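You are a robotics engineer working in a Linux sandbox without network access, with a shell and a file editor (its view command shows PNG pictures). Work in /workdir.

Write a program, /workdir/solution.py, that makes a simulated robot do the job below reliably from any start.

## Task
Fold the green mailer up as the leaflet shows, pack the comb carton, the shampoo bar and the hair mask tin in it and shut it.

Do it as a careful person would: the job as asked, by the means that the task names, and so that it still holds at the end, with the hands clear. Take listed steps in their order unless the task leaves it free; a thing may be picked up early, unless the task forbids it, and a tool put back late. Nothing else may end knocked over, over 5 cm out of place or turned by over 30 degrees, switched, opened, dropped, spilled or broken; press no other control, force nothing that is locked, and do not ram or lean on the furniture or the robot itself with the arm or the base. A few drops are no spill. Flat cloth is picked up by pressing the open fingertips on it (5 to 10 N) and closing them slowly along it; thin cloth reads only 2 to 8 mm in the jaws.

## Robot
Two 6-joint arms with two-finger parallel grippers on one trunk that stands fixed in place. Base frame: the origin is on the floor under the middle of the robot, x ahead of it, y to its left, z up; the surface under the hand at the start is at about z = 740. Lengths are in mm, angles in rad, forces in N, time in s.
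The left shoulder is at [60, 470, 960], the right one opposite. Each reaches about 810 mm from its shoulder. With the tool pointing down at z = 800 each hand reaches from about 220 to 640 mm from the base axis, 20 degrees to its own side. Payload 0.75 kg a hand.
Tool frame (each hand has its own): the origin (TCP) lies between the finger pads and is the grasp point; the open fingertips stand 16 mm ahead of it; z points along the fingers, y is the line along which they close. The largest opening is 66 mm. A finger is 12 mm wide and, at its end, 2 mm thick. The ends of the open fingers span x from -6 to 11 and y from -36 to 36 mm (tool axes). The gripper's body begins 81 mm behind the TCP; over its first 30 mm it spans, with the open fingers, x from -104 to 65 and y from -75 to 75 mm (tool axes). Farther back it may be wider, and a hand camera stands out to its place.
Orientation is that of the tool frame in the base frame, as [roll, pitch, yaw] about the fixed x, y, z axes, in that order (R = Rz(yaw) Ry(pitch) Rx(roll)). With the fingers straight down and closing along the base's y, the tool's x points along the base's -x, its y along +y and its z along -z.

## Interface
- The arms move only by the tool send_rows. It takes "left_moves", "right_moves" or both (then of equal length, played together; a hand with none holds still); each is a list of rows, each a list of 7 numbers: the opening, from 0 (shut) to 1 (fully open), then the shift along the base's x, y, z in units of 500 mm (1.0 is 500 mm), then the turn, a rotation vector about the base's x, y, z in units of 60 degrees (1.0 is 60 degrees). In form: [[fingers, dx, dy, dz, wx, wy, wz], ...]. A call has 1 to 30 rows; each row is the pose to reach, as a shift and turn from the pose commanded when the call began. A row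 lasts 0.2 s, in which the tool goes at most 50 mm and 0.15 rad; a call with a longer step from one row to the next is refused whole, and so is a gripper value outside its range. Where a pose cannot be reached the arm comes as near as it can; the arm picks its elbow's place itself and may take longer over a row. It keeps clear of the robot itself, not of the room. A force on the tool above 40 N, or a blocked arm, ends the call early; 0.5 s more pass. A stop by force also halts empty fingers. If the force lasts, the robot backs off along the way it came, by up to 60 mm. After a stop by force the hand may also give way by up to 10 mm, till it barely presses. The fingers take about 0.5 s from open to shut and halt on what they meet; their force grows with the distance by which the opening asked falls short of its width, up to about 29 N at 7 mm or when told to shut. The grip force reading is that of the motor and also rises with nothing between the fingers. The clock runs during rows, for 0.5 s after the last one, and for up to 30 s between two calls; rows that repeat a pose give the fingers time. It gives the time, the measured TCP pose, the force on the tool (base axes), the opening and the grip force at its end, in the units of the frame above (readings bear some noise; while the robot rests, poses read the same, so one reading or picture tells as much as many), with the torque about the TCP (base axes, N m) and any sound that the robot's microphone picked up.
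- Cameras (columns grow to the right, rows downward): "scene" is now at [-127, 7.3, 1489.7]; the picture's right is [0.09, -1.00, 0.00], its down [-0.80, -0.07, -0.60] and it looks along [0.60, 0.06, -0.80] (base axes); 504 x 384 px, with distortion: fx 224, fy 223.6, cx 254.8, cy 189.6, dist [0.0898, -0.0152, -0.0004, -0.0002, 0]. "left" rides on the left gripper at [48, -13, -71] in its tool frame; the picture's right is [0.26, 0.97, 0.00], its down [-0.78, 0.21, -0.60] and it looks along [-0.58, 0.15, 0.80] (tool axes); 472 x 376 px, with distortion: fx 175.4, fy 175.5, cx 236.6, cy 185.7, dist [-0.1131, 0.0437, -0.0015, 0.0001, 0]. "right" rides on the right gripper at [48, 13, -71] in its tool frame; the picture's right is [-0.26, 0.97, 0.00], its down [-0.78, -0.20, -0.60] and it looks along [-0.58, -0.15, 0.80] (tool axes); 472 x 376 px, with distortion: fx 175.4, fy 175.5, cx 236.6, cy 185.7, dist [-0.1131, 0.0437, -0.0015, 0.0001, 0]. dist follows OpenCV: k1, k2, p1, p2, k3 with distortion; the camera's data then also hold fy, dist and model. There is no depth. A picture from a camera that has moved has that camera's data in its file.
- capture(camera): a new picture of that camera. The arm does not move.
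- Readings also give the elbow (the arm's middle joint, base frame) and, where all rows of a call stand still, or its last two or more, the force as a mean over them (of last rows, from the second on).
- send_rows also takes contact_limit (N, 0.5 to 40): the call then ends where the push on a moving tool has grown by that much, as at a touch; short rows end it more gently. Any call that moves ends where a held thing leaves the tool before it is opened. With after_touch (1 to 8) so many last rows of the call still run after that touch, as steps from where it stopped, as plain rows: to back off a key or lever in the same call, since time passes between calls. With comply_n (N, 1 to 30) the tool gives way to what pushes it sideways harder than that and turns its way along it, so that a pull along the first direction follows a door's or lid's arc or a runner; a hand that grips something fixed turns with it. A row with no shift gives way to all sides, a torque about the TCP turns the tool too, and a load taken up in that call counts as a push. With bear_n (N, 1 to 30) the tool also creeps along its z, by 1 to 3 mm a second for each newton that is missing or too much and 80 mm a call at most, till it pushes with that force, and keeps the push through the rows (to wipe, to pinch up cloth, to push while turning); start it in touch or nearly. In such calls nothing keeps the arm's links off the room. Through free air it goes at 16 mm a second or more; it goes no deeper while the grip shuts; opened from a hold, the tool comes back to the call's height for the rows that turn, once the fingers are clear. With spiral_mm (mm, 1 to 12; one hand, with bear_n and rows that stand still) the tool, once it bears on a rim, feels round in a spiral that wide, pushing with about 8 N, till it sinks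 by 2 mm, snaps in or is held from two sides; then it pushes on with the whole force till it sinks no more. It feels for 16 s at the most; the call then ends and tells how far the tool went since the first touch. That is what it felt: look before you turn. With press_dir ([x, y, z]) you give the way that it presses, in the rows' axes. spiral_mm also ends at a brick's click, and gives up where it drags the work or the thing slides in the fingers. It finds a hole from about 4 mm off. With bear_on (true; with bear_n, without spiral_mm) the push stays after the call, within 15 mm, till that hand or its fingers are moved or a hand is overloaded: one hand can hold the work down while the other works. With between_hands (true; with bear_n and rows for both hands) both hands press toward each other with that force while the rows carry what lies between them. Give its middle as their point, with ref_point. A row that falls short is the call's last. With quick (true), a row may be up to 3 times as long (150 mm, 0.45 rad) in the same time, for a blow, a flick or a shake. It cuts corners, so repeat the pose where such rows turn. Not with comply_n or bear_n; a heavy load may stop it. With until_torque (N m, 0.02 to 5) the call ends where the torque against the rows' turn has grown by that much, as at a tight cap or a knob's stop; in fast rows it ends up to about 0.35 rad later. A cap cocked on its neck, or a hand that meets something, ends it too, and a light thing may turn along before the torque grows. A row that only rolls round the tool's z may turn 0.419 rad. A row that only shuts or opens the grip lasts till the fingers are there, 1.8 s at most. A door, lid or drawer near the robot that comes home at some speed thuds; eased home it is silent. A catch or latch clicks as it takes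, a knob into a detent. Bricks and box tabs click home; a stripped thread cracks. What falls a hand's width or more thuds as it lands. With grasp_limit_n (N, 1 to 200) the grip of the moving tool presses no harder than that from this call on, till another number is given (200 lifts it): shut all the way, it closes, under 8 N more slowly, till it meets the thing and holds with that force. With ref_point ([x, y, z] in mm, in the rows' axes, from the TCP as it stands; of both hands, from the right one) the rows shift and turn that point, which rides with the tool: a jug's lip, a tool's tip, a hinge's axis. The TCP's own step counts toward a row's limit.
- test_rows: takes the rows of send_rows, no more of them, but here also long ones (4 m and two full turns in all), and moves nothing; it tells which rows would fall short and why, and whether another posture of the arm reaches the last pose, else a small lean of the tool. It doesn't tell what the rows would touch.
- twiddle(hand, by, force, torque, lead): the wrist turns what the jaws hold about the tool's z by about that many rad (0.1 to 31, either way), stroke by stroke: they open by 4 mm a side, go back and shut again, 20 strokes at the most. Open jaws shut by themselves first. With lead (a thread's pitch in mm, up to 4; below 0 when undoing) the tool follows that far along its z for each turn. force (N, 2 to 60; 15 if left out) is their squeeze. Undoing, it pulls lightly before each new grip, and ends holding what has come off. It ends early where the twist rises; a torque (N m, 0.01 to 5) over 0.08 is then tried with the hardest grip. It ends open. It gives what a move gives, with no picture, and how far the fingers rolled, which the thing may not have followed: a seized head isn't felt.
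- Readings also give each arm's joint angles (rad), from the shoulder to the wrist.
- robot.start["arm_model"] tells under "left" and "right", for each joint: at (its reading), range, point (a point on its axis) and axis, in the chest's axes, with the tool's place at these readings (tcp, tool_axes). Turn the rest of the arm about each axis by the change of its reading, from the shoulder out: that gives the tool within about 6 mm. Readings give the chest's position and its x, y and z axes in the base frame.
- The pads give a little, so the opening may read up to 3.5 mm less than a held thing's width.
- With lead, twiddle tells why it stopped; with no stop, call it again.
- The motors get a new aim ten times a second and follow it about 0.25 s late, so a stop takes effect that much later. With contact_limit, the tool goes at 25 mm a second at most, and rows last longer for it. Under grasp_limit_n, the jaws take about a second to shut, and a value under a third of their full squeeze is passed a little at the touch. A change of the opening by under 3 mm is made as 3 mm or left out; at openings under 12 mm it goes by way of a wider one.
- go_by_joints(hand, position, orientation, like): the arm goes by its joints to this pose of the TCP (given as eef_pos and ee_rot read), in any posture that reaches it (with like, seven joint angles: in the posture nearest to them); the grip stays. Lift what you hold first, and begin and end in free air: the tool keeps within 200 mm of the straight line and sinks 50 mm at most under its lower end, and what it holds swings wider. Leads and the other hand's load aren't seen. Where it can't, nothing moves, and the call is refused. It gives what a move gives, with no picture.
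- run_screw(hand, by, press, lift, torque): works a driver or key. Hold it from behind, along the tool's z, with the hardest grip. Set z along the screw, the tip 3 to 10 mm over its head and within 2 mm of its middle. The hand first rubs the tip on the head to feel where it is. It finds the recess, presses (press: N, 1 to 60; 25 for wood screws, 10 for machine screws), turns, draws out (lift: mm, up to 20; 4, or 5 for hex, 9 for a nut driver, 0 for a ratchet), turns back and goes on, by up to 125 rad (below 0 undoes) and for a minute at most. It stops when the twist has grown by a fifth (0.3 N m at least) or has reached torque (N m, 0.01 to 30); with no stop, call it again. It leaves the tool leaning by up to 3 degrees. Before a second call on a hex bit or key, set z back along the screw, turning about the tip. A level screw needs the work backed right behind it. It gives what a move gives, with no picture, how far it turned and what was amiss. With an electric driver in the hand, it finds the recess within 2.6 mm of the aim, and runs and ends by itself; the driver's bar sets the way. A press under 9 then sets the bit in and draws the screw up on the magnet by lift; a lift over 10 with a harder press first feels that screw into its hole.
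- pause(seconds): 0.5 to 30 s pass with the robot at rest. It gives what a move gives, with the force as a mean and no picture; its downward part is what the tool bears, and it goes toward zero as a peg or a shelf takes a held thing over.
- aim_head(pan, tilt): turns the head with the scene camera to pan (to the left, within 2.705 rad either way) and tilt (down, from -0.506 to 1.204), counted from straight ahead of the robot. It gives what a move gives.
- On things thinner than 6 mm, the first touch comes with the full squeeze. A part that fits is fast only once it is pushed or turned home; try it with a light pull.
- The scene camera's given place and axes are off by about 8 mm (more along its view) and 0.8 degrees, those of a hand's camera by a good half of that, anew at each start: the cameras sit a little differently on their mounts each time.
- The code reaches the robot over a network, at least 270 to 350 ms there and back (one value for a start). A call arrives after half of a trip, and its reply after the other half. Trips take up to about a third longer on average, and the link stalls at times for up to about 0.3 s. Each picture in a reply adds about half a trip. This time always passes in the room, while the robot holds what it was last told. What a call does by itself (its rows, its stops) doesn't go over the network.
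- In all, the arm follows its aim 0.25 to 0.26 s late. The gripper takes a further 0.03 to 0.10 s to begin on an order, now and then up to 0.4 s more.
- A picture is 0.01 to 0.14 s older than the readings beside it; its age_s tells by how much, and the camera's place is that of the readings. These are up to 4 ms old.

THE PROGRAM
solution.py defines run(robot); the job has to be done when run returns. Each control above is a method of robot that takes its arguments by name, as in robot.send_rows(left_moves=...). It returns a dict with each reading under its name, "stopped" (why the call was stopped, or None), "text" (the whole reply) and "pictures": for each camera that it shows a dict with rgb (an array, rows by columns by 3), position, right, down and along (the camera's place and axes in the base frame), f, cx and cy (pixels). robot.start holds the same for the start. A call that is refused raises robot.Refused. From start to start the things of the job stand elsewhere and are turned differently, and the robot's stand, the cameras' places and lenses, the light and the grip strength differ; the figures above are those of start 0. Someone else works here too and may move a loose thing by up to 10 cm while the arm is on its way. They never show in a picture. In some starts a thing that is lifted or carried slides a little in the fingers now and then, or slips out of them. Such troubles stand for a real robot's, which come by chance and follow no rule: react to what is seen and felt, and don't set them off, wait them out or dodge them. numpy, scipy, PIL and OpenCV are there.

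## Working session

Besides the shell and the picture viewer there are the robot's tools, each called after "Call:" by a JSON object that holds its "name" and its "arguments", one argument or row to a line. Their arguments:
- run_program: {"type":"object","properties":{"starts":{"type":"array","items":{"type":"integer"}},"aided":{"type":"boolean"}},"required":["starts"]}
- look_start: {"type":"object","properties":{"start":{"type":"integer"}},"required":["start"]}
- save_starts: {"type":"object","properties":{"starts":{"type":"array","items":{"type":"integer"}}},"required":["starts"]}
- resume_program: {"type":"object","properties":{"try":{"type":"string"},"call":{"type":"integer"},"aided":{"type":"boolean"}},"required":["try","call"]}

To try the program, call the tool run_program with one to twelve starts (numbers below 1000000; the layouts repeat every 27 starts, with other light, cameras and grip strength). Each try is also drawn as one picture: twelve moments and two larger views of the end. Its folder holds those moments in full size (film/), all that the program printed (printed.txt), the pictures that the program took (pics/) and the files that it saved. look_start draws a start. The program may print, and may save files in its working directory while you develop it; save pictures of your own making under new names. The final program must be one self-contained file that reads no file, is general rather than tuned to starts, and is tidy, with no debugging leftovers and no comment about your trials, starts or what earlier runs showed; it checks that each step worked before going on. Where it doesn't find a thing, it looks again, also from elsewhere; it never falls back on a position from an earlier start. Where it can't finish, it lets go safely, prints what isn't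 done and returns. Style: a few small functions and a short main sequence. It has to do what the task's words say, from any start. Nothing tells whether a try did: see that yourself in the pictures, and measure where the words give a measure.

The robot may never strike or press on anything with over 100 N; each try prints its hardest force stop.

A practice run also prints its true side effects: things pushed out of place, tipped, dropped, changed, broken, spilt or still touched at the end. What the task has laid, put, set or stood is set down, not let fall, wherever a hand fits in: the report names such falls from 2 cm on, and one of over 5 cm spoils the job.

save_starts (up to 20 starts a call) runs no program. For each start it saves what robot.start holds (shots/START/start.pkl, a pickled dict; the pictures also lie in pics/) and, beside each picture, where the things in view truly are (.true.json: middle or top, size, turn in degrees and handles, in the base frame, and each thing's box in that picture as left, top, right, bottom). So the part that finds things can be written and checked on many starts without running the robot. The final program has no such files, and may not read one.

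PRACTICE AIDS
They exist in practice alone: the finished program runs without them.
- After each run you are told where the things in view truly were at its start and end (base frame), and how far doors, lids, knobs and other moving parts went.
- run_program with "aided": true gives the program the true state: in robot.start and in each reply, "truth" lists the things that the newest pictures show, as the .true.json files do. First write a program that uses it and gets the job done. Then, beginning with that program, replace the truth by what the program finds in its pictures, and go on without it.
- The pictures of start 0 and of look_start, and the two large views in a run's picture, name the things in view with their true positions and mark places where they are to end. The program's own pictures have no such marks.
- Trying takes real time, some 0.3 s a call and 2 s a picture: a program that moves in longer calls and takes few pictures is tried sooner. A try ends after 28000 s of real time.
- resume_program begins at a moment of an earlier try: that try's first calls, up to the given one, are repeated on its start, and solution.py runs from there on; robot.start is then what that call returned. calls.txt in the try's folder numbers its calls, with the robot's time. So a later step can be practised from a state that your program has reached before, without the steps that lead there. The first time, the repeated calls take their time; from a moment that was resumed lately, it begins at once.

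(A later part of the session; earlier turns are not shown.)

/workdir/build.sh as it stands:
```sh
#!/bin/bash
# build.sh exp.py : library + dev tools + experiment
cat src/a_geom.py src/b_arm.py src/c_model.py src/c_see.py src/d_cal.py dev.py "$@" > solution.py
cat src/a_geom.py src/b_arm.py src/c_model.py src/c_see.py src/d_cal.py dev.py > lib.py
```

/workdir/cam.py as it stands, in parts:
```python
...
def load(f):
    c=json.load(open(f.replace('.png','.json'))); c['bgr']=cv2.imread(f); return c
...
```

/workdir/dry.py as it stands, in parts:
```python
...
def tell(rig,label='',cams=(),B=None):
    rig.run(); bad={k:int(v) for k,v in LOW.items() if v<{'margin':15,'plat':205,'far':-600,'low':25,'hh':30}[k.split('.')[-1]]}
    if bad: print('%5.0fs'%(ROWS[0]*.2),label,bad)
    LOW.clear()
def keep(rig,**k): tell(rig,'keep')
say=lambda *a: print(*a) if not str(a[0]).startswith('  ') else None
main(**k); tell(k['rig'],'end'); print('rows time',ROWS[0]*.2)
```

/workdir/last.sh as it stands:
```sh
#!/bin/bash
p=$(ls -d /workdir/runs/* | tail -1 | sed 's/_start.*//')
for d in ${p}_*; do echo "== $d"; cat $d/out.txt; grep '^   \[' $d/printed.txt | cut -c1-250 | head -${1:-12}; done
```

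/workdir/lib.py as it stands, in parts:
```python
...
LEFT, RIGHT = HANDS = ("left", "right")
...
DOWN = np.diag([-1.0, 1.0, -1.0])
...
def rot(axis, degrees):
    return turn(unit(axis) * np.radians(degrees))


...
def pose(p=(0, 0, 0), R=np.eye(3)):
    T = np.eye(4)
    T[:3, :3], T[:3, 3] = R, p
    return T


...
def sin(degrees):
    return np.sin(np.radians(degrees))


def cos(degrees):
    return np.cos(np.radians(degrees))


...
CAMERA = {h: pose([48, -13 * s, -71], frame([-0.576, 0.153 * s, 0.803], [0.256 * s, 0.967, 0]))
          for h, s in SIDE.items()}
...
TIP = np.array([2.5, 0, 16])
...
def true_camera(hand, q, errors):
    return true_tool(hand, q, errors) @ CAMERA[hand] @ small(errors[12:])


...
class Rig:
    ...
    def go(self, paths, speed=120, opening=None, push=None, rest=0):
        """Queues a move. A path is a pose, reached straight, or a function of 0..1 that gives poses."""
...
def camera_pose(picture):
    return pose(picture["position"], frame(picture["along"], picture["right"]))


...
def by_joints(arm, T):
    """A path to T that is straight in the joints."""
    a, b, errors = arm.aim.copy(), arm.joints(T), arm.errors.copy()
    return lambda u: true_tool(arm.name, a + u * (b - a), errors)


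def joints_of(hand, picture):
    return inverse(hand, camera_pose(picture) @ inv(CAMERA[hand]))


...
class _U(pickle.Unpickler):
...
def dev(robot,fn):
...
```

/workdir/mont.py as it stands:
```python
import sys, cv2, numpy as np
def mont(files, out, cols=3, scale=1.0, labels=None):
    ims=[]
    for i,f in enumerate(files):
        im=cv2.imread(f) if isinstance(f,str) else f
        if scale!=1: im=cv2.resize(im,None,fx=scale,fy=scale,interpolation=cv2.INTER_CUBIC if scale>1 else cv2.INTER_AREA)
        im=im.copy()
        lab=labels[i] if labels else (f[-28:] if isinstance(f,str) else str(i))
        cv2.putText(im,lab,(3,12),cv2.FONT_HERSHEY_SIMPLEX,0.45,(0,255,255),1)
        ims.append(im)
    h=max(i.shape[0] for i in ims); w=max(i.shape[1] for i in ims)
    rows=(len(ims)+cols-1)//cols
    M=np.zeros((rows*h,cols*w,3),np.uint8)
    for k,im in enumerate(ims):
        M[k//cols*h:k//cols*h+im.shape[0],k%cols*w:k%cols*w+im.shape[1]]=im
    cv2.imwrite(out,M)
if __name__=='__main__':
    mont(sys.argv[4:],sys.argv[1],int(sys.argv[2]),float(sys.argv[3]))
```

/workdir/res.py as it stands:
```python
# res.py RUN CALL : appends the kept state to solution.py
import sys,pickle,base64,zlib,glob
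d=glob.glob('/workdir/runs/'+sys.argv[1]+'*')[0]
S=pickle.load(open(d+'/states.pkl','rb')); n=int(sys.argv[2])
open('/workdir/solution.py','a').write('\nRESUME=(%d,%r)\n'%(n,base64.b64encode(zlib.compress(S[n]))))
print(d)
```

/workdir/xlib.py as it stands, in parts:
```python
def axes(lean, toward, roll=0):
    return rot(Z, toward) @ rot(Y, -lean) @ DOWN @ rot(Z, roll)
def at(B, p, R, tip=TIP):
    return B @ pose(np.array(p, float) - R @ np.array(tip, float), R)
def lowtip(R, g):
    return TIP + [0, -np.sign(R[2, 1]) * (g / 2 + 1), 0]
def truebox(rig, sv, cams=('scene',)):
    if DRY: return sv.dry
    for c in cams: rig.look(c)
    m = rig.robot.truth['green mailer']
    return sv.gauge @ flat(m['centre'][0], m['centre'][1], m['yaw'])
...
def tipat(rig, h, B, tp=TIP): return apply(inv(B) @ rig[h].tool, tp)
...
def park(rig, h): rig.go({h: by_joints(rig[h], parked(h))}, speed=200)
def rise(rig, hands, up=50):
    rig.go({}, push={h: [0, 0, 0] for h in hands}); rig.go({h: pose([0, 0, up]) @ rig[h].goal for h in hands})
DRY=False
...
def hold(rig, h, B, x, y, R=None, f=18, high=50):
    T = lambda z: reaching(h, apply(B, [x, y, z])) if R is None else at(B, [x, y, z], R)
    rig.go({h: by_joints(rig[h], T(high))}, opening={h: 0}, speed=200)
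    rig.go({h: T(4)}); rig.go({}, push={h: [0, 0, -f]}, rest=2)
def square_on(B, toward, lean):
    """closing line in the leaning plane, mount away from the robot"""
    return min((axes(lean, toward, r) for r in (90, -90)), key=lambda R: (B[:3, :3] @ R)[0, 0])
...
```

```bash
cd /workdir && for r in 015 016 017 018; do echo "== $r"; cut -c1-170 runs/${r}_start9/out.txt | sed 's/ | r .*//' | grep -v '^   tip' | head -24; done
```

```text
== 015
[36 89s] down box[345, -78, 742] -98 t0 |  | l [-62 188   7] e[-2 -2  0] F[ 4 -3 19] g0
[38 91s] edge box[345, -79, 742] -98 t0 |  | l [-62 188   7] e[-2 -2  0] F[ 6 -4 13] g0
[40 93s] up5 box[346, -79, 742] -98 t0 |  | l [-62 188   6] e[-2 -2 -1] F[ 4 -1 14] g0
[42 96s] lift box[347, -81, 742] -97 t0 | rw36 | l [-63 189   6] e[-3 -1 -1] F[ 3 -2 14] g0
[45 98s] off box[347, -81, 742] -97 t0 | rw14 | l [-63 189   7] e[-3 -1  0] F[ 2  0 14] g0
KEPT at call 46
[48 107s] under box[352, -78, 741] -93 t0 | rw17 | l [-62 -39   7] e[-1  1  1] F[ 2 -3  9] g0
[50 109s] 30 box[353, -77, 741] -93 t0 | rw14 | l [-61 -39   9] e[-1  1  2] F[ 3 -2 10] g0
[52 112s] 5 box[353, -77, 741] -93 t0 | rw9 | l [-61 -39   9] e[-1  1  2] F[ 2 -3 10] g0
[54 115s] 60 box[353, -77, 741] -93 t0 | rw11 | l [-61 -40   8] e[-1  0  1] F[ 2 -2  9] g0
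[56 118s] 25 box[353, -77, 741] -93 t0 | rw11 | l [-61 -40   8] e[-1  0  1] F[ 2 -3 10] g0
[60 122s] 90 box[353, -77, 741] -93 t0 |  | l [-61 -40   8] e[-1  0  1] F[ 2 -3 10] g0
[62 125s] 55 box[353, -77, 741] -93 t0 | rw11 | l [-61 -40   8] e[-1  0  1] F[ 2 -3  9] g0
[64 128s] 105 box[353, -77, 741] -93 t0 |  | l [-61 -40   8] e[-1  0  1] F[ 2 -3 10] g0
[66 131s] 70 box[353, -77, 741] -93 t0 | rw11 | l [-61 -40   8] e[-1  0  1] F[ 2 -1 10] g0
[70 134s] 118 box[353, -77, 741] -93 t0 |  | l [-61 -40   8] e[-1  0  1] F[ 1 -2 11] g0
[72 138s] 80 box[353, -77, 741] -93 t0 |  | l [-61 -40   8] e[-1  0  1] F[ 3 -3 10] g0
[75 140s] away box[353, -77, 741] -93 t0 |  | l [-61 -40   8] e[-1  0  1] F[ 2 -2 10] g0
[77 152s] later box[353, -76, 741] -93 t0 |  | l [-61 -40   8] e[-1  0  1] F[ 2 -2 10] g0
KEPT at call 77
== 016
[36 89s] down box[345, -78, 742] -98 t0 |  | l [-62 188   7] e[-2 -2  0] F[ 3 -2 19] g0
[38 91s] edge box[345, -78, 742] -98 t0 |  | l [-62 188   6] e[-2 -2  0] F[ 4 -2 12] g0
[40 94s] up5 box[345, -78, 742] -98 t0 |  | l [-62 187   7] e[-2 -2  0] F[ 3  0 13] g0
[42 96s] lift box[346, -79, 742] -97 t0 | rw56 | l [-63 188   7] e[-3 -2  0] F[ 2 -1 13] g0
[44 99s] off box[346, -79, 742] -97 t0 | rw25 | l [-63 188   7] e[-3 -2  0] F[ 2 -1 13] g0
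KEPT at call 46
[48 107s] under box[345, -78, 741] -97 t0 | rw25 | l [-64 -41   8] e[-2 -1  1] F[ 0 -1 13] g0
[50 110s] 30 box[345, -79, 743] -98 t2 | F1 B14 lid8 rw42 | l [-64 -41   8] e[-1 -1  1] F[-1  2 15] g0
[52 113s] 3 box[346, -78, 741] -97 t0 | F1 rw28 | l [-65 -40   8] e[-2  0  1] F[ 0 -2 12] g0
[54 117s] 60 box[346, -78, 741] -97 t0 | F1 rw28 | l [-65 -41   8] e[-2  0  1] F[ 0  0 12] g0
[56 120s] 25 box[346, -78, 741] -97 t0 | F1 rw28 | l [-65 -41   8] e[-2  0  1] F[ 0  0 13] g0
[60 124s] 90 box[346, -78, 741] -97 t0 | F1 | l [-65 -41   8] e[-2  0  1] F[ 0  0 12] g0
[62 129s] 55 box[346, -78, 741] -97 t0 | F1 rw28 | l [-65 -41   8] e[-2  0  1] F[ 0  0 13] g0
[64 132s] 105 box[346, -78, 741] -97 t0 | F1 | l [-65 -41   8] e[-2  0  1] F[ 0  0 12] g0
[66 135s] 70 box[346, -78, 741] -97 t0 | F1 rw28 | l [-64 -41   8] e[-2  0  1] F[ 0  0 12] g0
[70 139s] 118 box[346, -78, 741] -97 t0 | F1 | l [-64 -41   8] e[-2  0  1] F[ 0  1 12] g0
[72 143s] 80 box[346, -78, 741] -97 t0 | F1 | l [-64 -41   8] e[-2  0  1] F[ 1  0 13] g0
[75 145s] away box[346, -78, 741] -97 t0 | F1 | l [-64 -41   8] e[-2  0  1] F[ 0 -1 13] g0
[77 157s] later box[346, -78, 741] -97 t0 | F1 | l [-64 -41   8] e[-2  0  1] F[ 0 -1 13] g0
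KEPT at call 77
== 017
[49 111s] under box[346, -79, 742] -98 t0 | rw25 | l [-51 188   7] e[-1 -2  0] F[-3  1 22] g0
     25.4
[51 113s] 70 box[346, -79, 742] -98 t0 | rw63 | l [-52 188   6] e[-2 -2 -1] F[-3  3 17] g0
     63.0
[53 115s] 20 box[346, -79, 742] -98 t0 | rw30 | l [-52 188   7] e[-2 -2  0] F[-3  3 16] g0
     30.8
[55 118s] 90 box[346, -79, 742] -98 t0 | rw85 | l [-52 188   7] e[-2 -2  0] F[-1  1 17] g0
     85.3
[57 120s] 30 box[346, -79, 742] -98 t0 | rw43 | l [-52 188   7] e[-2 -2  0] F[-1  2 17] g0
     43.4
[59 122s] 90 box[346, -79, 742] -98 t0 | rw83 | l [-52 188   7] e[-2 -2  0] F[-1  0 17] g0
     83.5
[60 133s] pause box[346, -79, 742] -98 t0 | rw87 | l [-52 188   7] e[-2 -2  0] F[-1  0 17] g0
     87.5
[62 135s] 30 box[346, -79, 742] -98 t0 | rw50 | l [-52 188   7] e[-1 -2  0] F[ 1 -1 16] g0
     50.1
[64 138s] 110 box[346, -79, 742] -98 t0 | rw107 | l [-52 188   7] e[-1 -2  0] F[ 3 -2 16] g0
     107.1
[66 140s] 40 box[346, -79, 742] -98 t0 | rw56 | l [-52 188   7] e[-1 -2  0] F[ 2 -1 16] g0
     56.5
[68 143s] 130 box[346, -79, 742] -98 t0 | rw126 | l [-52 188   7] e[-2 -2  0] F[ 2  0 16] g0
     126.5
[70 145s] 50 box[346, -79, 742] -98 t0 | rw65 | l [-52 188   7] e[-2 -2  0] F[ 1  0 17] g0
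     65.9
== 018
[81 171s] 170 box[346, -79, 742] -97 t0 | rw165 | l [-52 188   7] e[-2 -2  0] F[ 2 -2 16] g0
[82 175s] pause box[346, -79, 742] -97 t0 | rw166 | l [-52 188   7] e[-2 -2  0] F[ 2 -2 16] g0
[83 178s] 80 box[346, -79, 742] -97 t0 | rw97 | l [-52 188   7] e[-2 -2  0] F[ 2 -1 17] g0
[84 180s] 170 box[346, -79, 742] -97 t0 | rw166 | l [-52 188   7] e[-2 -2  0] F[ 3 -2 16] g0
[85 191s] pause box[346, -79, 742] -97 t0 | rw167 | l [-52 188   7] e[-2 -2  0] F[ 3 -2 16] g0
[86 193s] 80 box[346, -79, 742] -97 t0 | rw99 | l [-52 188   7] e[-2 -2  0] F[ 0 -1 17] g0
[87 195s] 170 box[346, -79, 742] -97 t0 | rw164 | l [-52 187   7] e[-1 -2  0] F[ 2 -1 17] g0
[88 226s] pause box[346, -79, 742] -97 t0 | rw168 | l [-52 187   7] e[-1 -2  0] F[ 2 -1 17] g0
[89 228s] 80 box[346, -79, 742] -97 t0 | rw99 | l [-53 188   7] e[-2 -1  0] F[-1  0 18] g0
[90 231s] 170 box[346, -79, 742] -97 t0 | rw164 | l [-53 188   7] e[-2 -1  0] F[ 0  0 18] g0
[91 262s] pause box[346, -79, 742] -97 t0 | rw168 | l [-53 188   7] e[-2 -1  0] F[ 0  0 18] g0
[92 292s] pause box[346, -79, 742] -97 t0 | rw171 | l [-53 188   7] e[-2 -1  0] F[ 0  0 18] g0
[93 295s] 80 box[346, -79, 742] -97 t0 | rw102 | l [-53 188   7] e[-2 -1  0] F[ 0  0 18] g0
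[94 326s] pause box[346, -79, 742] -97 t0 | rw102 | l [-53 188   7] e[-2 -1  0] F[ 0  0 18] g0
[96 328s] 185 box[346, -79, 742] -97 t0 | rw172 | l [-53 188   7] e[-2 -1  0] F[ 2 -1 17] g0
[97 340s] pause box[346, -79, 742] -97 t0 | rw172 | l [-53 188   7] e[-2 -1  0] F[ 2 -1 17] g0
[98 342s] 80 box[346, -79, 742] -97 t0 | rw103 | l [-53 188   7] e[-2 -1  0] F[ 0  2 20] g0
[99 373s] pause box[346, -79, 742] -97 t0 | rw103 | l [-53 188   7] e[-2 -1  0] F[ 0  2 20] g0
KEPT at call 99
```

```bash
cd /workdir && for r in 016 017 018; do echo "== $r"; cut -c1-190 runs/${r}_start9/out.txt | sed 's/ | l [^|]*|/ |/; s/box\[[^]]*\]//' | grep -v '^    ' | head -$([ $r = 016 ] && echo 9 || echo 20); done; cat e7.py | head -30
```

```text
== 016
[36 89s] down  -98 t0 |  | r [140 198  21] e[ 1 -1  0] F[-2  0  9] g49
   tip [154.6 196.4  -0.4]
[38 91s] edge  -98 t0 |  | r [128 204  22] e[8 6 1] F[-12 -10  12] g50
   tip [143.5 202.5   0.3]
[40 94s] up5  -98 t0 |  | r [129 202  21] e[ 9  4 -4] F[ 10  -3 -11] g50
   tip [143.9 200.4   0.1]
[42 96s] lift  -97 t0 | rw56 | r [102 203  73] e[5 5 4] F[-3 -6 -2] g50
   tip [116.7 202.1  51.7]
[44 99s] off  -97 t0 | rw25 | r [139 197  30] e[-1 -1  0] F[-11  -1   6] g50
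== 017
[49 111s] under  -98 t0 | rw25 | r [109 200  26] e[ 2  1 -1] F[-11  -4   6] g50
[51 113s] 70  -98 t0 | rw63 | r [ 87 199  56] e[ 4  1 -4] F[  0  -3 -11] g50
[53 115s] 20  -98 t0 | rw30 | r [106 198  34] e[ 0 -1  0] F[3 2 3] g50
[55 118s] 90  -98 t0 | rw85 | r [ 71 199  57] e[ 3  0 -4] F[ 0 -3 -9] g50
[57 120s] 30  -98 t0 | rw43 | r [104 198  39] e[ 1 -1 -1] F[-2  2  5] g50
[59 122s] 90  -98 t0 | rw83 | r [ 72 199  57] e[ 4  1 -4] F[ 0 -3 -8] g50
[60 133s] pause  -98 t0 | rw87 | r [ 72 199  57] e[ 4  1 -4] F[ 0 -3 -8] g50
[62 135s] 30  -98 t0 | rw50 | r [104 198  39] e[ 1  0 -1] F[2 1 4] g50
[64 138s] 110  -98 t0 | rw107 | r [ 54 200  57] e[ 2  2 -1] F[-12  -7   6] g50
[66 140s] 40  -98 t0 | rw56 | r [ 99 198  45] e[ 0 -1 -1] F[0 1 4] g50
[68 143s] 130  -98 t0 | rw126 | r [ 40 200  50] e[2 1 0] F[-14  -9   6] g50
[70 145s] 50  -98 t0 | rw65 | r [ 95 197  50] e[ 0 -1 -1] F[3 1 4] g50
[72 148s] 150  -98 t0 | rw145 | r [ 29 200  38] e[3 1 1] F[-16 -10   4] g50
[74 151s] 60  -98 t0 | rw77 | r [ 90 198  55] e[ 0 -1 -1] F[3 1 4] g50
[76 154s] 170  -98 t0 | rw165 | r [ 21 201  24] e[2 2 2] F[-15 -11   5] g50
[78 157s] 70  -98 t0 | rw88 | r [ 84 196  59] e[ 1 -2 -1] F[0 1 5] g50
[79 168s] pause  -97 t0 | rw88 | r [ 84 196  59] e[ 1 -2 -1] F[0 1 5] g50
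KEPT at call 79
== 018
[81 171s] 170  -97 t0 | rw165 | r [ 20 200  23] e[1 1 1] F[-15 -10   5] g50
[82 175s] pause  -97 t0 | rw166 | r [ 20 200  23] e[1 1 1] F[-15 -10   5] g50
[83 178s] 80  -97 t0 | rw97 | r [ 76 196  58] e[ 1 -2 -3] F[3 2 2] g50
[84 180s] 170  -97 t0 | rw166 | r [ 21 199  23] e[1 0 1] F[-15 -10   4] g50
[85 191s] pause  -97 t0 | rw167 | r [ 21 199  23] e[1 0 1] F[-15 -10   4] g50
[86 193s] 80  -97 t0 | rw99 | r [ 76 196  56] e[ 1 -2 -5] F[4 3 1] g50
[87 195s] 170  -97 t0 | rw164 | r [ 21 199  24] e[1 0 2] F[-16 -10   4] g50
[88 226s] pause  -97 t0 | rw168 | r [ 21 199  24] e[1 0 2] F[-16 -10   4] g50
[89 228s] 80  -97 t0 | rw99 | r [ 76 197  57] e[ 0 -2 -4] F[4 2 2] g50
[90 231s] 170  -97 t0 | rw164 | r [ 21 200  23] e[1 1 1] F[-15 -10   4] g50
[91 262s] pause  -97 t0 | rw168 | r [ 21 200  23] e[1 1 1] F[-15 -10   4] g50
[92 292s] pause  -97 t0 | rw171 | r [ 21 200  23] e[1 1 1] F[-15 -10   4] g50
[93 295s] 80  -97 t0 | rw102 | r [ 76 196  55] e[ 1 -3 -6] F[5 3 1] g50
[94 326s] pause  -97 t0 | rw102 | r [ 76 196  55] e[ 1 -3 -6] F[5 3 1] g50
[96 328s] 185  -97 t0 | rw172 | r [ 18 201  17] e[1 2 7] F[-20 -16  12] g50
[97 340s] pause  -97 t0 | rw172 | r [ 18 201  17] e[1 2 7] F[-20 -16  12] g50
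[98 342s] 80  -97 t0 | rw103 | r [ 75 197  57] e[-1 -1 -4] F[4 2 3] g50
[99 373s] pause  -97 t0 | rw103 | r [ 75 197  57] e[-1 -1 -4] F[4 2 3] g50
KEPT at call 99
def main(rig,sv):
    B=sv.blank
    R=axes(58,180,90); tp=lowtip(R,66); say(tp)
    rig.go({RIGHT:by_joints(rig[RIGHT],at(B,[255,0,50],R,tp))},speed=200)
    rig.go({RIGHT:at(B,[255,0,1],R,tp)},speed=60); rig.go({},push={RIGHT:[0,0,-5]},rest=2)
    def t(l,c=()):
        tell(rig,l,c,B=B); say('   tip',apply(inv(B)@rig[RIGHT].tool,tp))
    t('down',['right'])
    keep(rig,sv=sv)
    for x in (246,242,239,236,233,230,225):
        rig.go({RIGHT:at(B,[x,0,1],R,tp)},speed=20,rest=1); t(x)
    t('',['right','left'])
    rig.go({},push={RIGHT:[0,0,0]})
    for a in (5,10,20,30,45):
        rig.go({RIGHT:at(B,[171+54*cos(a),0,1+70*sin(a)],R,tp)},speed=30,rest=1); t(a)
    t('',['right','left'])
    rig.go({RIGHT:at(B,[280,0,60],R,tp)}); t('away',['right'])
def run(robot): dev(robot,main)
```

```bash
cd /workdir && cat > e13.py <<'EOF'
def main(rig,sv):
    B=truebox(rig,sv); rise(rig,[RIGHT])
    park(rig,RIGHT)
    T=pose([330,-60,765],axes(0,0,180)@rot(Y,-25))
    for roll in (180,):
        T=pose([330,0,765],axes(35,-150,0)@rot(Z,0)); T=pose([330,0,775],axes(0,180,0)@rot(Y,0))
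    for h,p,t in ((LEFT,[300,40,765],25),):
        R=rot(Z,t)@rot(Y,15)@DOWN@rot(Z,180); T=pose(p,R); say((T@CAMERA[h])[:3,2:].T)
        rig.go({h:by_joints(rig[h],pose([0,0,60])@T)},opening={h:66}); rig.go({h:T}); tell(rig,'look',[h])
def run(robot): dev(robot,main)
EOF
sed -i 's/^main(\*\*k)/k["sv"].dry=flat(360,-130,-143); main(**k)/' dry.py; python3 dry.py e13.py 023 55; python3 mont.py v/a.png 2 1 runs/024_start9/film/09_139s.png runs/024_start9/film/10_147s.png; python3 - <<'EOF'
import cv2
a=cv2.imread('/workdir/runs/024_start9/film/09_139s.png'); print(a.shape)
EOF
```

```text
[[ -0.6  -0.5  -0.6]
 [353.2  79.1 821.2]]
    9s look {'r.margin': 13}
rows time 9.0
(400, 640, 3)
```

View /workdir/v/a.png

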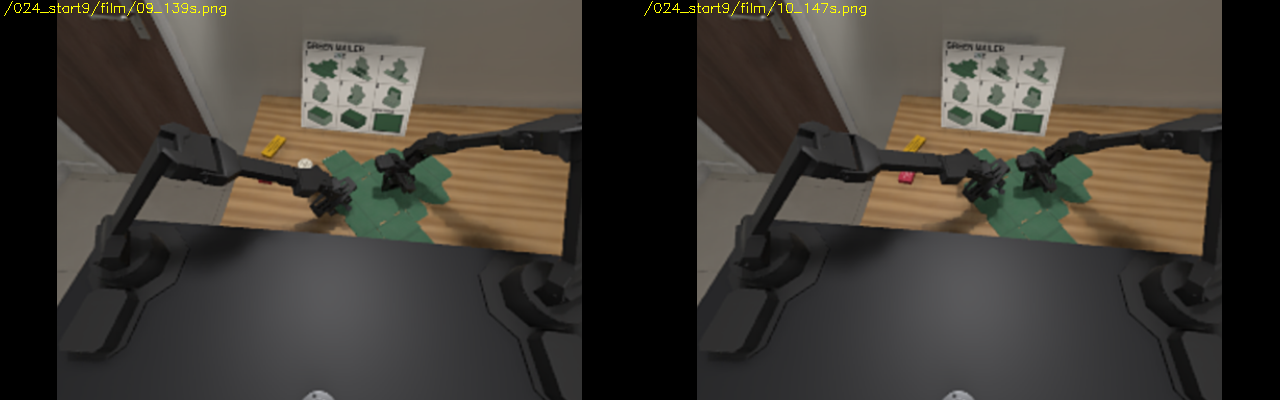

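```bash
cd /workdir && ./build.sh xlib.py e13.py && python3 res.py 023 55
```

```text
/workdir/runs/023_start9
```

Call:
{"name": "resume_program", "arguments": {
  "try": "runs/023_start9",
  "call": 55,
  "aided": true
}}

```text
start 9: the program ran to its end; ended at 138 s after 4 calls; force stops 0; side effects: none; picture: runs/026_start9/film.png
truly, at the start (base frame, mm): green mailer middle [345.0, -78.0, 741.0], turned -98.0 degrees; comb carton middle [568.0, 249.0, 748.0], turned 157.0 degrees; green mailer inside top [349.0, -79.0, 743.0], turned -98.0 degrees; shampoo bar middle [431.0, 246.0, 750.0], turned 174.0 degrees; hair mask tin middle [485.0, 117.0, 749.0], turned -18.0 degrees; green mailer left inner wall middle [374.0, 126.0, 741.0], turned to 0.0 degrees (shut 90.0, open 0.0); green mailer front wall middle [252.0, -65.0, 741.0], turned to 0.0 degrees (shut 90.0, open 0.0); green mailer back wall middle [439.0, -91.0, 741.0], turned to -0.0 degrees (shut 90.0, open 0.0); green mailer right outer wall middle [327.0, -206.0, 741.0], turned to -0.0 degrees (shut 90.0, open 0.0); green mailer left wall top middle [368.0, 88.0, 741.0], turned to 0.0 degrees (shut 90.0, open 0.0); green mailer right front ear middle [237.0, -180.0, 741.0], turned to -0.0 degrees (shut 90.0, open 0.0); green mailer right back ear middle [421.0, -206.0, 741.0], turned to 0.0 degrees (shut 90.0, open 0.0); green mailer right wall top middle [322.0, -244.0, 741.0], turned to 0.0 degrees (shut 90.0, open 0.0); green mailer left outer wall middle [363.0, 50.0, 741.0], turned to -0.0 degrees (shut 90.0, open 0.0); green mailer left front ear middle [269.0, 50.0, 741.0], turned to -0.0 degrees (shut 90.0, open 0.0); green mailer left back ear middle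 [453.0, 24.0, 741.0], turned to 0.0 degrees (shut 90.0, open 0.0)
truly, at the end (base frame, mm): green mailer middle [364.0, -132.0, 741.0], turned -141.0 degrees; comb carton middle [568.0, 249.0, 748.0], turned 157.0 degrees; green mailer inside top [367.0, -135.0, 743.0], turned -141.0 degrees; shampoo bar middle [431.0, 246.0, 750.0], turned 174.0 degrees; hair mask tin middle [485.0, 117.0, 749.0], turned -18.0 degrees; green mailer left front ear middle [397.0, 13.0, 742.0], turned to 0.0 degrees (shut 90.0, open 0.0); green mailer front wall middle [306.0, -58.0, 742.0], turned to 0.0 degrees (shut 90.0, open 0.0); green mailer left outer wall middle [465.0, -52.0, 741.0], turned to -0.0 degrees (shut 90.0, open 0.0); green mailer right front ear middle [215.0, -132.0, 742.0], turned to 0.0 degrees (shut 90.0, open 0.0); green mailer left wall top middle [496.0, -28.0, 742.0], turned to 0.3 degrees (shut 90.0, open 0.0); green mailer left inner wall middle [525.0, -4.0, 742.0], turned to 0.1 degrees (shut 90.0, open 0.0); green mailer right lid wing middle [396.0, -346.0, 742.0], turned to 0.0 degrees (shut 90.0, open 0.0); green mailer right back ear middle [331.0, -277.0, 742.0], turned to 0.0 degrees (shut 90.0, open 0.0); green mailer right outer wall middle [263.0, -212.0, 742.0], turned to 0.0 degrees (shut 90.0, open 0.0); green mailer left back ear middle [513.0, -132.0, 742.0], turned to 0.0 degrees (shut 90.0, open 0.0); green mailer back wall middle [423.0, -206.0, 742.0], turned to 0.0 degrees (shut 90.0, open 0.0)
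truly, parts that move: green mailer left inner wall turns from 90 (shut) to 0 (open) degrees: 0 at the start, 0 to 0.1 on the way, 0.1 at the end; green mailer front wall turns from 90 (shut) to 0 (open) degrees: 0 at the start, 0 to 0 on the way, 0 at the end; green mailer back wall turns from 90 (shut) to 0 (open) degrees: -0 at the start, -0 to -0 on the way, 0 at the end; green mailer right outer wall turns from 90 (shut) to 0 (open) degrees: -0 at the start, -0 to -0 on the way, 0 at the end; green mailer left wall top turns from 90 (shut) to 0 (open) degrees: 0 at the start, 0 to 0.3 on the way, 0.3 at the end; green mailer right front ear turns from 90 (shut) to 0 (open) degrees: -0 at the start, -0 to -0 on the way, 0 at the end; green mailer right back ear turns from 90 (shut) to 0 (open) degrees: 0 at the start, 0 to 0 on the way, 0 at the end; green mailer right wall top turns from 90 (shut) to 0 (open) degrees: 0 at the start, 0 to 0 on the way, -0 at the end
```

```bash
cd /workdir && ./last.sh; python3 mont.py v/a.png 1 1.8 $(ls runs/026*/pics/*left.png | tail -1)
```

```text
== /workdir/runs/026_start9
[[ -0.6  -0.5  -0.6]
 [353.2  79.1 821.2]]
[59 137s] look box[364, -132, 741] -141 t0 |  | l [299  39 749] e[0 0 0] F[ 3 -2  4] g66
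```

View /workdir/v/a.png

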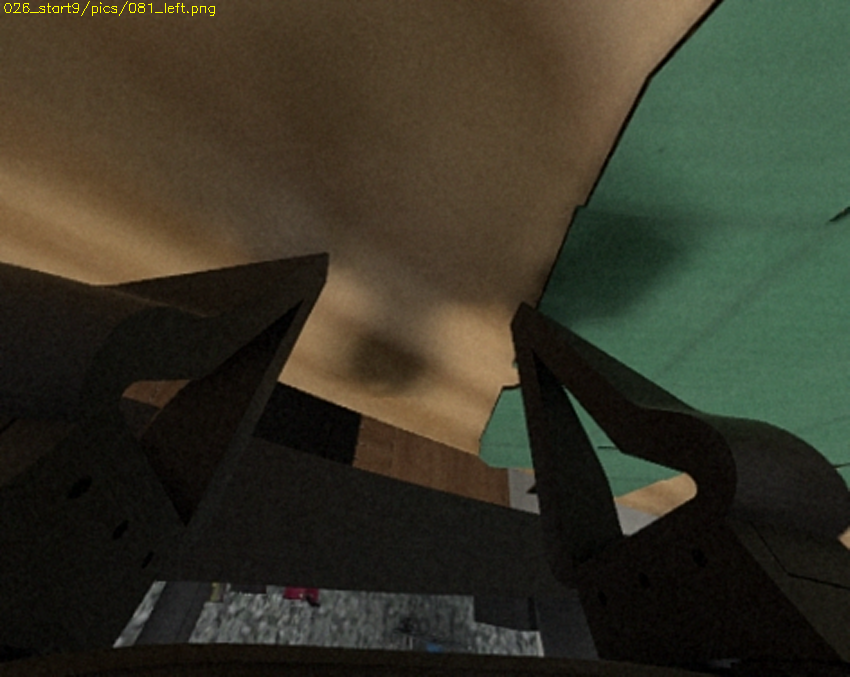

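```bash
cd /workdir && cat > m1.py <<'EOF'
from lib import *
import pickle,io,glob
log=pickle.load(open('runs/026_start9/log.pkl','rb')); pic=[o for n,name,k,o in log if name=='capture'][-1]['pictures']['left']
k=__import__('lib')._U(io.BytesIO(pickle.load(open('runs/023_start9/states.pkl','rb'))[55])).load(); rig=k['rig']
C=true_camera(LEFT,joints_of(LEFT,pic),rig[LEFT].errors); print(C[:3,3])
def ray(u,v):
    K=np.array([[pic['f'],0,pic['cx']],[0,pic['fy'],pic['cy']],[0,0,1]])
    x=cv2.undistortPoints(np.array([[[u/1.8,v/1.8]]],float),K,np.array(pic['dist']))[0,0]; return C[:3,:3]@np.r_[x,1]
for u,v in ((280,382),(360,415),(475,455),(620,497)):
    d=ray(u,v); print('table edge',C[:3,3]+d*(740-C[2,3])/d[2])
for u,v in ((258,437),(355,467),(510,508),(535,516),(300,590),(470,597)):
    d=ray(u,v); print('plate',[ (C[:3,3]+d*(x-C[0,3])/d[0]) for x in (150,170,190)])
s=pickle.load(open('shots/9/start.pkl','rb'))['pictures']['scene']; S=camera_pose(s); pic=s; C=S
for u,v in ((250*1.8/1.6,960*1.8/1.6-614*1.8/1.6),(700*1.8/1.6,(999-614)*1.8/1.6)):
    d=ray(u,v); print('plate top edge',[ (C[:3,3]+d*(z-C[2,3])/d[2]) for z in (820,833)])
EOF
python3 m1.py
```

```text
[358.9  81.7 824.5]
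table edge [179.3  51.8 740. ]
table edge [176.1  -4.4 740. ]
table edge [ 177.9 -112.8  740. ]
table edge [ 194.1 -349.4  740. ]
plate [array([150. ,  47.6, 765.3]), array([170. ,  50.8, 770.9]), array([190. ,  54.1, 776.6])]
plate [array([150. , -20.6, 766.1]), array([170. , -10.8, 771.7]), array([190. ,  -1.1, 777.3])]
plate [array([ 150. , -190.8,  767.7]), array([ 170. , -164.8,  773.1]), array([ 190. , -138.7,  778.6])]
plate [array([ 150. , -231.6,  770.1]), array([ 170. , -201.6,  775.3]), array([ 190. , -171.7,  780.5])]
plate [array([150. ,  -1.3, 838.3]), array([170. ,   6.6, 837. ]), array([190. ,  14.6, 835.7])]
plate [array([ 150. , -134.5,  838.5]), array([ 170. , -113.8,  837.2]), array([190. , -93.1, 835.8])]
plate top edge [array([182.6, 322.1, 820. ]), array([176.4, 316. , 833. ])]
plate top edge [array([ 179.5, -458.9,  820. ]), array([ 173.5, -449.8,  833. ])]
```

```bash
cd /workdir && cat >> xlib.py <<'EOF'
def teller(rig,h,B,cams):
    def t(l,tp=TIP,c=cams):
        tell(rig,l,c,B=B); say('   tip',tipat(rig,h,B,tp))
    return t
def strut(rig, h, B, crease, toward, length, lean, over=7, f=0, to=35, g=40, t=None, down=3, speed=40, steps=None):
    R = square_on(B, toward, lean); tp = lowtip(R, g); w = np.array([cos(toward), sin(toward), 0]); c = np.r_[crease, 0.]
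    out = lambda a: -w * cos(a) + Z * sin(a)
    P = lambda r, a, z=0: at(B, c + r * out(a) + z * Z, R, tp)
    rig.go({h: by_joints(rig[h], P(length + 10, 0, 40))}, speed=200, opening={h: g})
    rig.go({h: P(length + 10, 0)}, speed=60); rig.go({}, push={h: [0, 0, -down]}, rest=1); rig.run()
    z0 = tipat(rig, h, B, tp)[2]
    rig.go({h: P(length - over, 0, z0)}, speed=20, rest=1); t('edge %.1f'%z0, tp)
    a0 = 0
    for a1 in steps or [to]:
        rig.go({h: lambda u: P(length - over, a0 + (a1-a0) * u, z0)}, speed=speed, push={h: B[:3, :3] @ (-f * out(a1))}); t('lift %d'%a1, tp); a0 = a1
    rig.go({h: P(length + 15, to - 5, z0)}, speed=60, push={h:[0,0,0]})
    return P
EOF
cat > e14.py <<'EOF'
def main(rig,sv):
    B=truebox(rig,sv); rise(rig,[RIGHT]); 
    hold(rig,RIGHT,B,-20,10,square_on(B,-120,25)); B=truebox(rig,sv); tell(rig,'held',B=B)
    keep(rig,sv=sv)
    t=teller(rig,LEFT,B,('left',))
    for lean,over,steps in ((50,7,[45]),(35,7,[45]),(20,7,[45])):
        say(lean,over); strut(rig,LEFT,B,(-40,-59),90,71,lean,over,t=t,to=45,steps=steps); t('off')
        if not DRY and rig.robot.truth['front wall']['now']>8: break
    keep(rig,sv=sv)
def run(robot): dev(robot,main)
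EOF
python3 dry.py e14.py 023 55 && ./build.sh xlib.py e14.py && python3 res.py 023 55
```

```text
    5s held {'r.margin': 13}
50 7
   19s edge 0.0 {'l.plat': 191, 'l.low': 23}
   20s lift 45 {'l.margin': 13}
   20s off {'l.margin': 14}
35 7
   37s edge 0.0 {'l.margin': 5, 'l.plat': 178}
   39s lift 45 {'l.margin': 9}
20 7
rows time 44.0
/workdir/runs/023_start9
```

```bash
cd /workdir && sed -i 's/((50,7,\[45\]),(35,7,\[45\]),(20,7,\[45\]))/((20,7,[45]),(20,10,[45]),(48,7,[45]))/; s/(-40,-59)/(-55,-59)/' e14.py && python3 dry.py e14.py 023 55 && ./build.sh xlib.py e14.py && python3 res.py 023 55
```

```text
    5s held {'r.margin': 13}
20 7
20 10
48 7
   34s lift 45 {'l.margin': 7}
   35s off {'l.margin': 8}
rows time 34.6
/workdir/runs/023_start9
```

Call:
{"name": "resume_program", "arguments": {
  "try": "runs/023_start9",
  "call": 55,
  "aided": true
}}

```text
start 9: the program ran to its end; ended at 175 s after 21 calls; force stops 1, the hardest at 40 N; side effects: order box is still touched; picture: runs/027_start9/film.png
truly, at the start (base frame, mm): green mailer middle [345.0, -78.0, 741.0], turned -98.0 degrees; comb carton middle [568.0, 249.0, 748.0], turned 157.0 degrees; green mailer inside top [349.0, -79.0, 743.0], turned -98.0 degrees; shampoo bar middle [431.0, 246.0, 750.0], turned 174.0 degrees; hair mask tin middle [485.0, 117.0, 749.0], turned -18.0 degrees; green mailer left inner wall middle [374.0, 126.0, 741.0], turned to 0.0 degrees (shut 90.0, open 0.0); green mailer front wall middle [252.0, -65.0, 741.0], turned to 0.0 degrees (shut 90.0, open 0.0); green mailer back wall middle [439.0, -91.0, 741.0], turned to -0.0 degrees (shut 90.0, open 0.0); green mailer right outer wall middle [327.0, -206.0, 741.0], turned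 to -0.0 degrees (shut 90.0, open 0.0); green mailer left wall top middle [368.0, 88.0, 741.0], turned to 0.0 degrees (shut 90.0, open 0.0); green mailer right front ear middle [237.0, -180.0, 741.0], turned to -0.0 degrees (shut 90.0, open 0.0); green mailer right back ear middle [421.0, -206.0, 741.0], turned to 0.0 degrees (shut 90.0, open 0.0); green mailer right wall top middle [322.0, -244.0, 741.0], turned to 0.0 degrees (shut 90.0, open 0.0); green mailer left outer wall middle [363.0, 50.0, 741.0], turned to -0.0 degrees (shut 90.0, open 0.0); green mailer left front ear middle [269.0, 50.0, 741.0], turned to -0.0 degrees (shut 90.0, open 0.0); green mailer left back ear middle [453.0, 24.0, 741.0], turned to 0.0 degrees (shut 90.0, open 0.0)
truly, at the end (base frame, mm): green mailer middle [367.0, -135.0, 741.0], turned -143.0 degrees; comb carton middle [568.0, 249.0, 748.0], turned 157.0 degrees; green mailer inside top [369.0, -138.0, 743.0], turned -143.0 degrees; shampoo bar middle [431.0, 246.0, 750.0], turned 174.0 degrees; hair mask tin middle [485.0, 117.0, 749.0], turned -18.0 degrees; green mailer front wall middle [309.0, -61.0, 741.0], turned to 0.0 degrees (shut 90.0, open 0.0); green mailer left front ear middle [402.0, 9.0, 742.0], turned to 0.0 degrees (shut 90.0, open 0.0); green mailer back wall middle [424.0, -210.0, 742.0], turned to 0.0 degrees (shut 90.0, open 0.0); green mailer left outer wall middle [469.0, -57.0, 742.0], turned to 0.0 degrees (shut 90.0, open 0.0); green mailer left back ear middle [516.0, -138.0, 742.0], turned to 0.0 degrees (shut 90.0, open 0.0); green mailer right outer wall middle [264.0, -214.0, 742.0], turned to 0.0 degrees (shut 90.0, open 0.0); green mailer right back ear middle [331.0, -280.0, 742.0],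 turned to 0.0 degrees (shut 90.0, open 0.0); green mailer left wall top middle [500.0, -33.0, 742.0], turned to 0.3 degrees (shut 90.0, open 0.0); green mailer right front ear middle [218.0, -132.0, 742.0], turned to 0.0 degrees (shut 90.0, open 0.0); green mailer lid middle [481.0, -284.0, 742.0], turned to -0.0 degrees (shut 90.0, open 0.0); green mailer right wall top middle [233.0, -237.0, 742.0], turned to -0.0 degrees (shut 90.0, open 0.0)
truly, parts that move: green mailer left inner wall turns from 90 (shut) to 0 (open) degrees: 0 at the start, 0 to 0.1 on the way, 0.1 at the end; green mailer front wall turns from 90 (shut) to 0 (open) degrees: 0 at the start, 0 to 0 on the way, 0 at the end; green mailer back wall turns from 90 (shut) to 0 (open) degrees: -0 at the start, -0 to -0 on the way, 0 at the end; green mailer right outer wall turns from 90 (shut) to 0 (open) degrees: -0 at the start, -0 to -0 on the way, 0 at the end; green mailer left wall top turns from 90 (shut) to 0 (open) degrees: 0 at the start, 0 to 0.3 on the way, 0.3 at the end; green mailer right front ear turns from 90 (shut) to 0 (open) degrees: -0 at the start, -0 to -0 on the way, 0 at the end; green mailer right back ear turns from 90 (shut) to 0 (open) degrees: 0 at the start, 0 to 0 on the way, 0 at the end; green mailer right wall top turns from 90 (shut) to 0 (open) degrees: 0 at the start, 0 to 0 on the way, -0 at the end
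```

```bash
cd /workdir && ./last.sh
```

```text
== /workdir/runs/027_start9
[58 132s] held box[364, -132, 741] -141 t0 |  | r [-15   9   2] e[ 5 -1 -2] F[ 7  2 25] g0
KEPT at call 58
20 7
[61 139s] edge 1.0 box[364, -132, 741] -142 t0 |  | l [ -54 -109    8] e[ 1 -6  0] F[-16  27  16] g41 | r [-15   9   2] e[ 5 -1 -2] F[ 2  1 12] g0
   tip [ -54.6 -129.     1.6]
[63 142s] lift 45 box[365, -133, 741] -142 t0 |  | l [-55 -87  52] e[ 0 -2 -2] F[-11  18   2] g40 | r [-16  10   3] e[ 4  0 -1] F[ 2  0 11] g0
   tip [ -54.8 -106.6   44.7]
[65 144s] off box[365, -133, 741] -142 t0 |  | l [ -56 -105   63] e[-1  0 -1] F[ 10 -18  -5] g40 | r [-16  10   3] e[ 4  0 -1] F[ 2  0 13] g0
   tip [ -55.5 -105.3   62.7]
20 10
[68 149s] edge 1.2 box[365, -134, 741] -142 t0 |  | l [ -54 -106    8] e[ 1 -6  0] F[-17  29  17] g42 | r [-15  11   3] e[ 5  1 -1] F[ 0 -3 11] g0
   tip [ -54.3 -126.3    1.6]
[70 152s] lift 45 box[367, -135, 741] -143 t0 |  | l [-55 -83  50] e[ 0  0 -1] F[-11  18   2] g40 | r [-15  12   3] e[ 5  2 -1] F[ 1 -1 12] g0
   tip [ -55.  -102.3   43.2]
[72 154s] off box[367, -135, 741] -143 t0 |  | l [ -55 -104   62] e[ 0  1 -1] F[ 11 -18  -5] g40 | r [-15  12   3] e[ 5  2 -1] F[ 0 -3 13] g0
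   tip [ -54.9 -104.4   62.4]
48 7

  File "solution.py", line 714, in main
    say(lean,over); strut(rig,LEFT,B,(-55,-59),90,71,lean,over,t=t,to=45,steps=steps); t('off')
                    ~~~~~^^^^^^^^^^^^^^^^^^^^^^^^^^^^^^^^^^^^^^^^^^^^^^^^^^^^^^^^^^^^
  File "solution.py", line 702, in strut
    rig.go({h: P(length - over, 0, z0)}, speed=20, rest=1); t('edge %.1f'%z0, tp)
                                                            ~^^^^^^^^^^^^^^^^^^^^
  File "solution.py", line 693, in t
    tell(rig,l,c,B=B); say('   tip',tipat(rig,h,B,tp))
    ~~~~^^^^^^^^^^^^^
  File "solution.py", line 581, in tell
    rig.run(); r=rig.robot; n0=r.n
    ~~~~~~~^^
  File "solution.py", line 286, in run
    raise Failed(self.reply["stopped"] or "short")
<run_path>.Failed: stopped in row 4 (left hand): the force on the tool passed its limit at 40 N (the readings are from after the stop); the commanded pose is now the measured one

   [76] ['stops so far: 1, the hardest at 40 N', 'stopped in row 4 (left hand): the force on the tool passed its limit at 40 N (the readings are from after the stop); the commanded pose is now the measured one']
```

```bash
cd /workdir && cat > m2.py <<'EOF'
from lib import *
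import pickle,sys
for run,ns in (('024',(62,64,66)),('025',(62,64))):
    log=pickle.load(open(f'runs/{run}_start9/log.pkl','rb'))
    for n,name,k,o in log:
        if n in ns and name=='capture':
            print(run,n,[(t['name'][13:],t['centre'][2],t.get('now'),t.get('axis',[0,0,0])[2]) for t in o['truth'] if 'mailer' in t['name'] and 'inside' not in t['name']])
EOF
python3 m2.py; cat lg.py; python3 lg.py 024 59 67 | cut -c1-200
```

```text
024 62 [('', 741.0, None, 0), ('front wall', 741.0, -0.0, 0.0), ('back wall', 741.0, 0.0, 0.0), ('left front ear', 742.0, 0.0, 0.0), ('left back ear', 742.0, 0.0, 0.0), ('right back ear', 742.0, 0.0, 0.0), ('left outer wall', 741.0, -0.0, 0.0), ('lid', 741.0, -0.0, 0.0), ('right outer wall', 742.0, 0.0, 0.0), ('right front ear', 742.0, 0.0, 0.0), ('left wall top', 742.0, 0.3, 0.0), ('left lid wing', 742.0, 0.0, 0.0)]
024 64 [('', 742.0, None, 0), ('front wall', 742.0, 1.1, 0.0), ('back wall', 741.0, 0.0, 0.0), ('left front ear', 742.0, 0.0, -0.02), ('left back ear', 742.0, 0.0, 0.0), ('right back ear', 742.0, 0.0, 0.0), ('left outer wall', 742.0, -0.0, 0.0), ('lid', 741.0, -0.0, 0.0), ('right outer wall', 742.0, 0.0, 0.0), ('right front ear', 742.0, 0.0, 0.02), ('left wall top', 742.0, 0.3, 0.0), ('left lid wing', 742.0, 0.0, 0.0)]
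024 66 [('', 744.0, None, 0), ('front wall', 754.0, 11.5, 0.0), ('back wall', 741.0, 2.1, 0.0), ('left front ear', 754.0, 0.0, -0.24), ('left back ear', 742.0, 0.0, 0.0), ('right back ear', 742.0, 0.0, 0.0), ('left outer wall', 744.0, 0.3, -0.04), ('lid', 742.0, 0.0, 0.0), ('right outer wall', 744.0, 0.3, 0.04), ('right front ear', 754.0, 0.0, 0.24), ('left wall top', 744.0, 0.3, -0.04), ('left lid wing', 742.0, 0.0, 0.0)]
025 62 [('', 741.0, None, 0), ('front wall', 742.0, 0.5, 0.0), ('back wall', 742.0, 0.0, 0.0), ('left front ear', 742.0, 0.0, -0.01), ('right back ear', 742.0, 0.0, 0.0), ('left back ear', 742.0, 0.0, 0.0), ('right outer wall', 742.0, 0.0, 0.0), ('lid', 742.0, -0.0, 0.0), ('left outer wall', 742.0, 0.0, 0.0), ('right front ear', 742.0, 0.0, 0.01), ('right wall top', 742.0, -0.0, 0.0), ('right lid wing', 742.0, 0.0, 0.0)]
025 64 [('', 742.0, None, 0), ('front wall', 745.0, 6.0, 0.0), ('back wall', 742.0, 0.0, 0.0), ('left front ear', 745.0, 0.0, -0.1), ('right back ear', 742.0, 0.0, 0.0), ('left back ear', 742.0, 0.0, 0.0), ('right outer wall', 742.0, 0.0, 0.0), ('lid', 742.0, -0.0, 0.0), ('left outer wall', 742.0, 0.0, 0.0), ('right front ear', 745.0, 0.0, 0.1), ('right wall top', 742.0, -0.0, 0.0), ('right lid wing', 742.0, 0.0, 0.0)]
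import pickle,sys,glob,numpy as np
d=glob.glob('runs/'+sys.argv[1]+'*')[0]
for n,name,k,o in pickle.load(open(d+'/log.pkl','rb')):
    if name=='send_rows' and int(sys.argv[2])<=n<=int(sys.argv[3]):
        m=[t for t in o.get('truth',[]) if t['name']=='green mailer']
        print(n,len(k['left_moves']),o['t'],[(o[h+'_eef_pos'],o[h+'_wrist_force']) for h in ('left','right')],m and (m[0]['centre'],m[0]['yaw']))
59 20 136.4 [([302.0, -11.8, 761.7], [-7.4, 17.9, 14.9]), ([391.5, -163.1, 755.0], [2.6, -0.7, 17.6])] ([364.0, -132.0, 741.0], -141.0)
61 5 138.9 [([310.0, -23.8, 761.7], [-13.9, 24.9, 13.0]), ([391.6, -163.2, 755.0], [1.7, -0.4, 17.7])] ([364.0, -132.0, 741.0], -141.0)
63 5 141.2 [([310.0, -23.8, 762.8], [-5.1, 8.5, -7.7]), ([391.5, -163.1, 755.0], [1.7, -1.4, 17.0])] ([364.0, -132.0, 742.0], -141.0)
65 5 143.6 [([313.7, -26.9, 782.9], [-8.2, 12.3, -9.8]), ([393.7, -164.7, 755.5], [2.7, -2.9, 18.7])] ([366.0, -134.0, 744.0], -142.0)
67 6 146.2 [([343.4, -63.1, 814.8], [-10.2, 18.4, 2.8]), ([396.4, -167.1, 755.4], [3.4, -4.2, 15.8])] ([370.0, -137.0, 741.0], -141.0)
```

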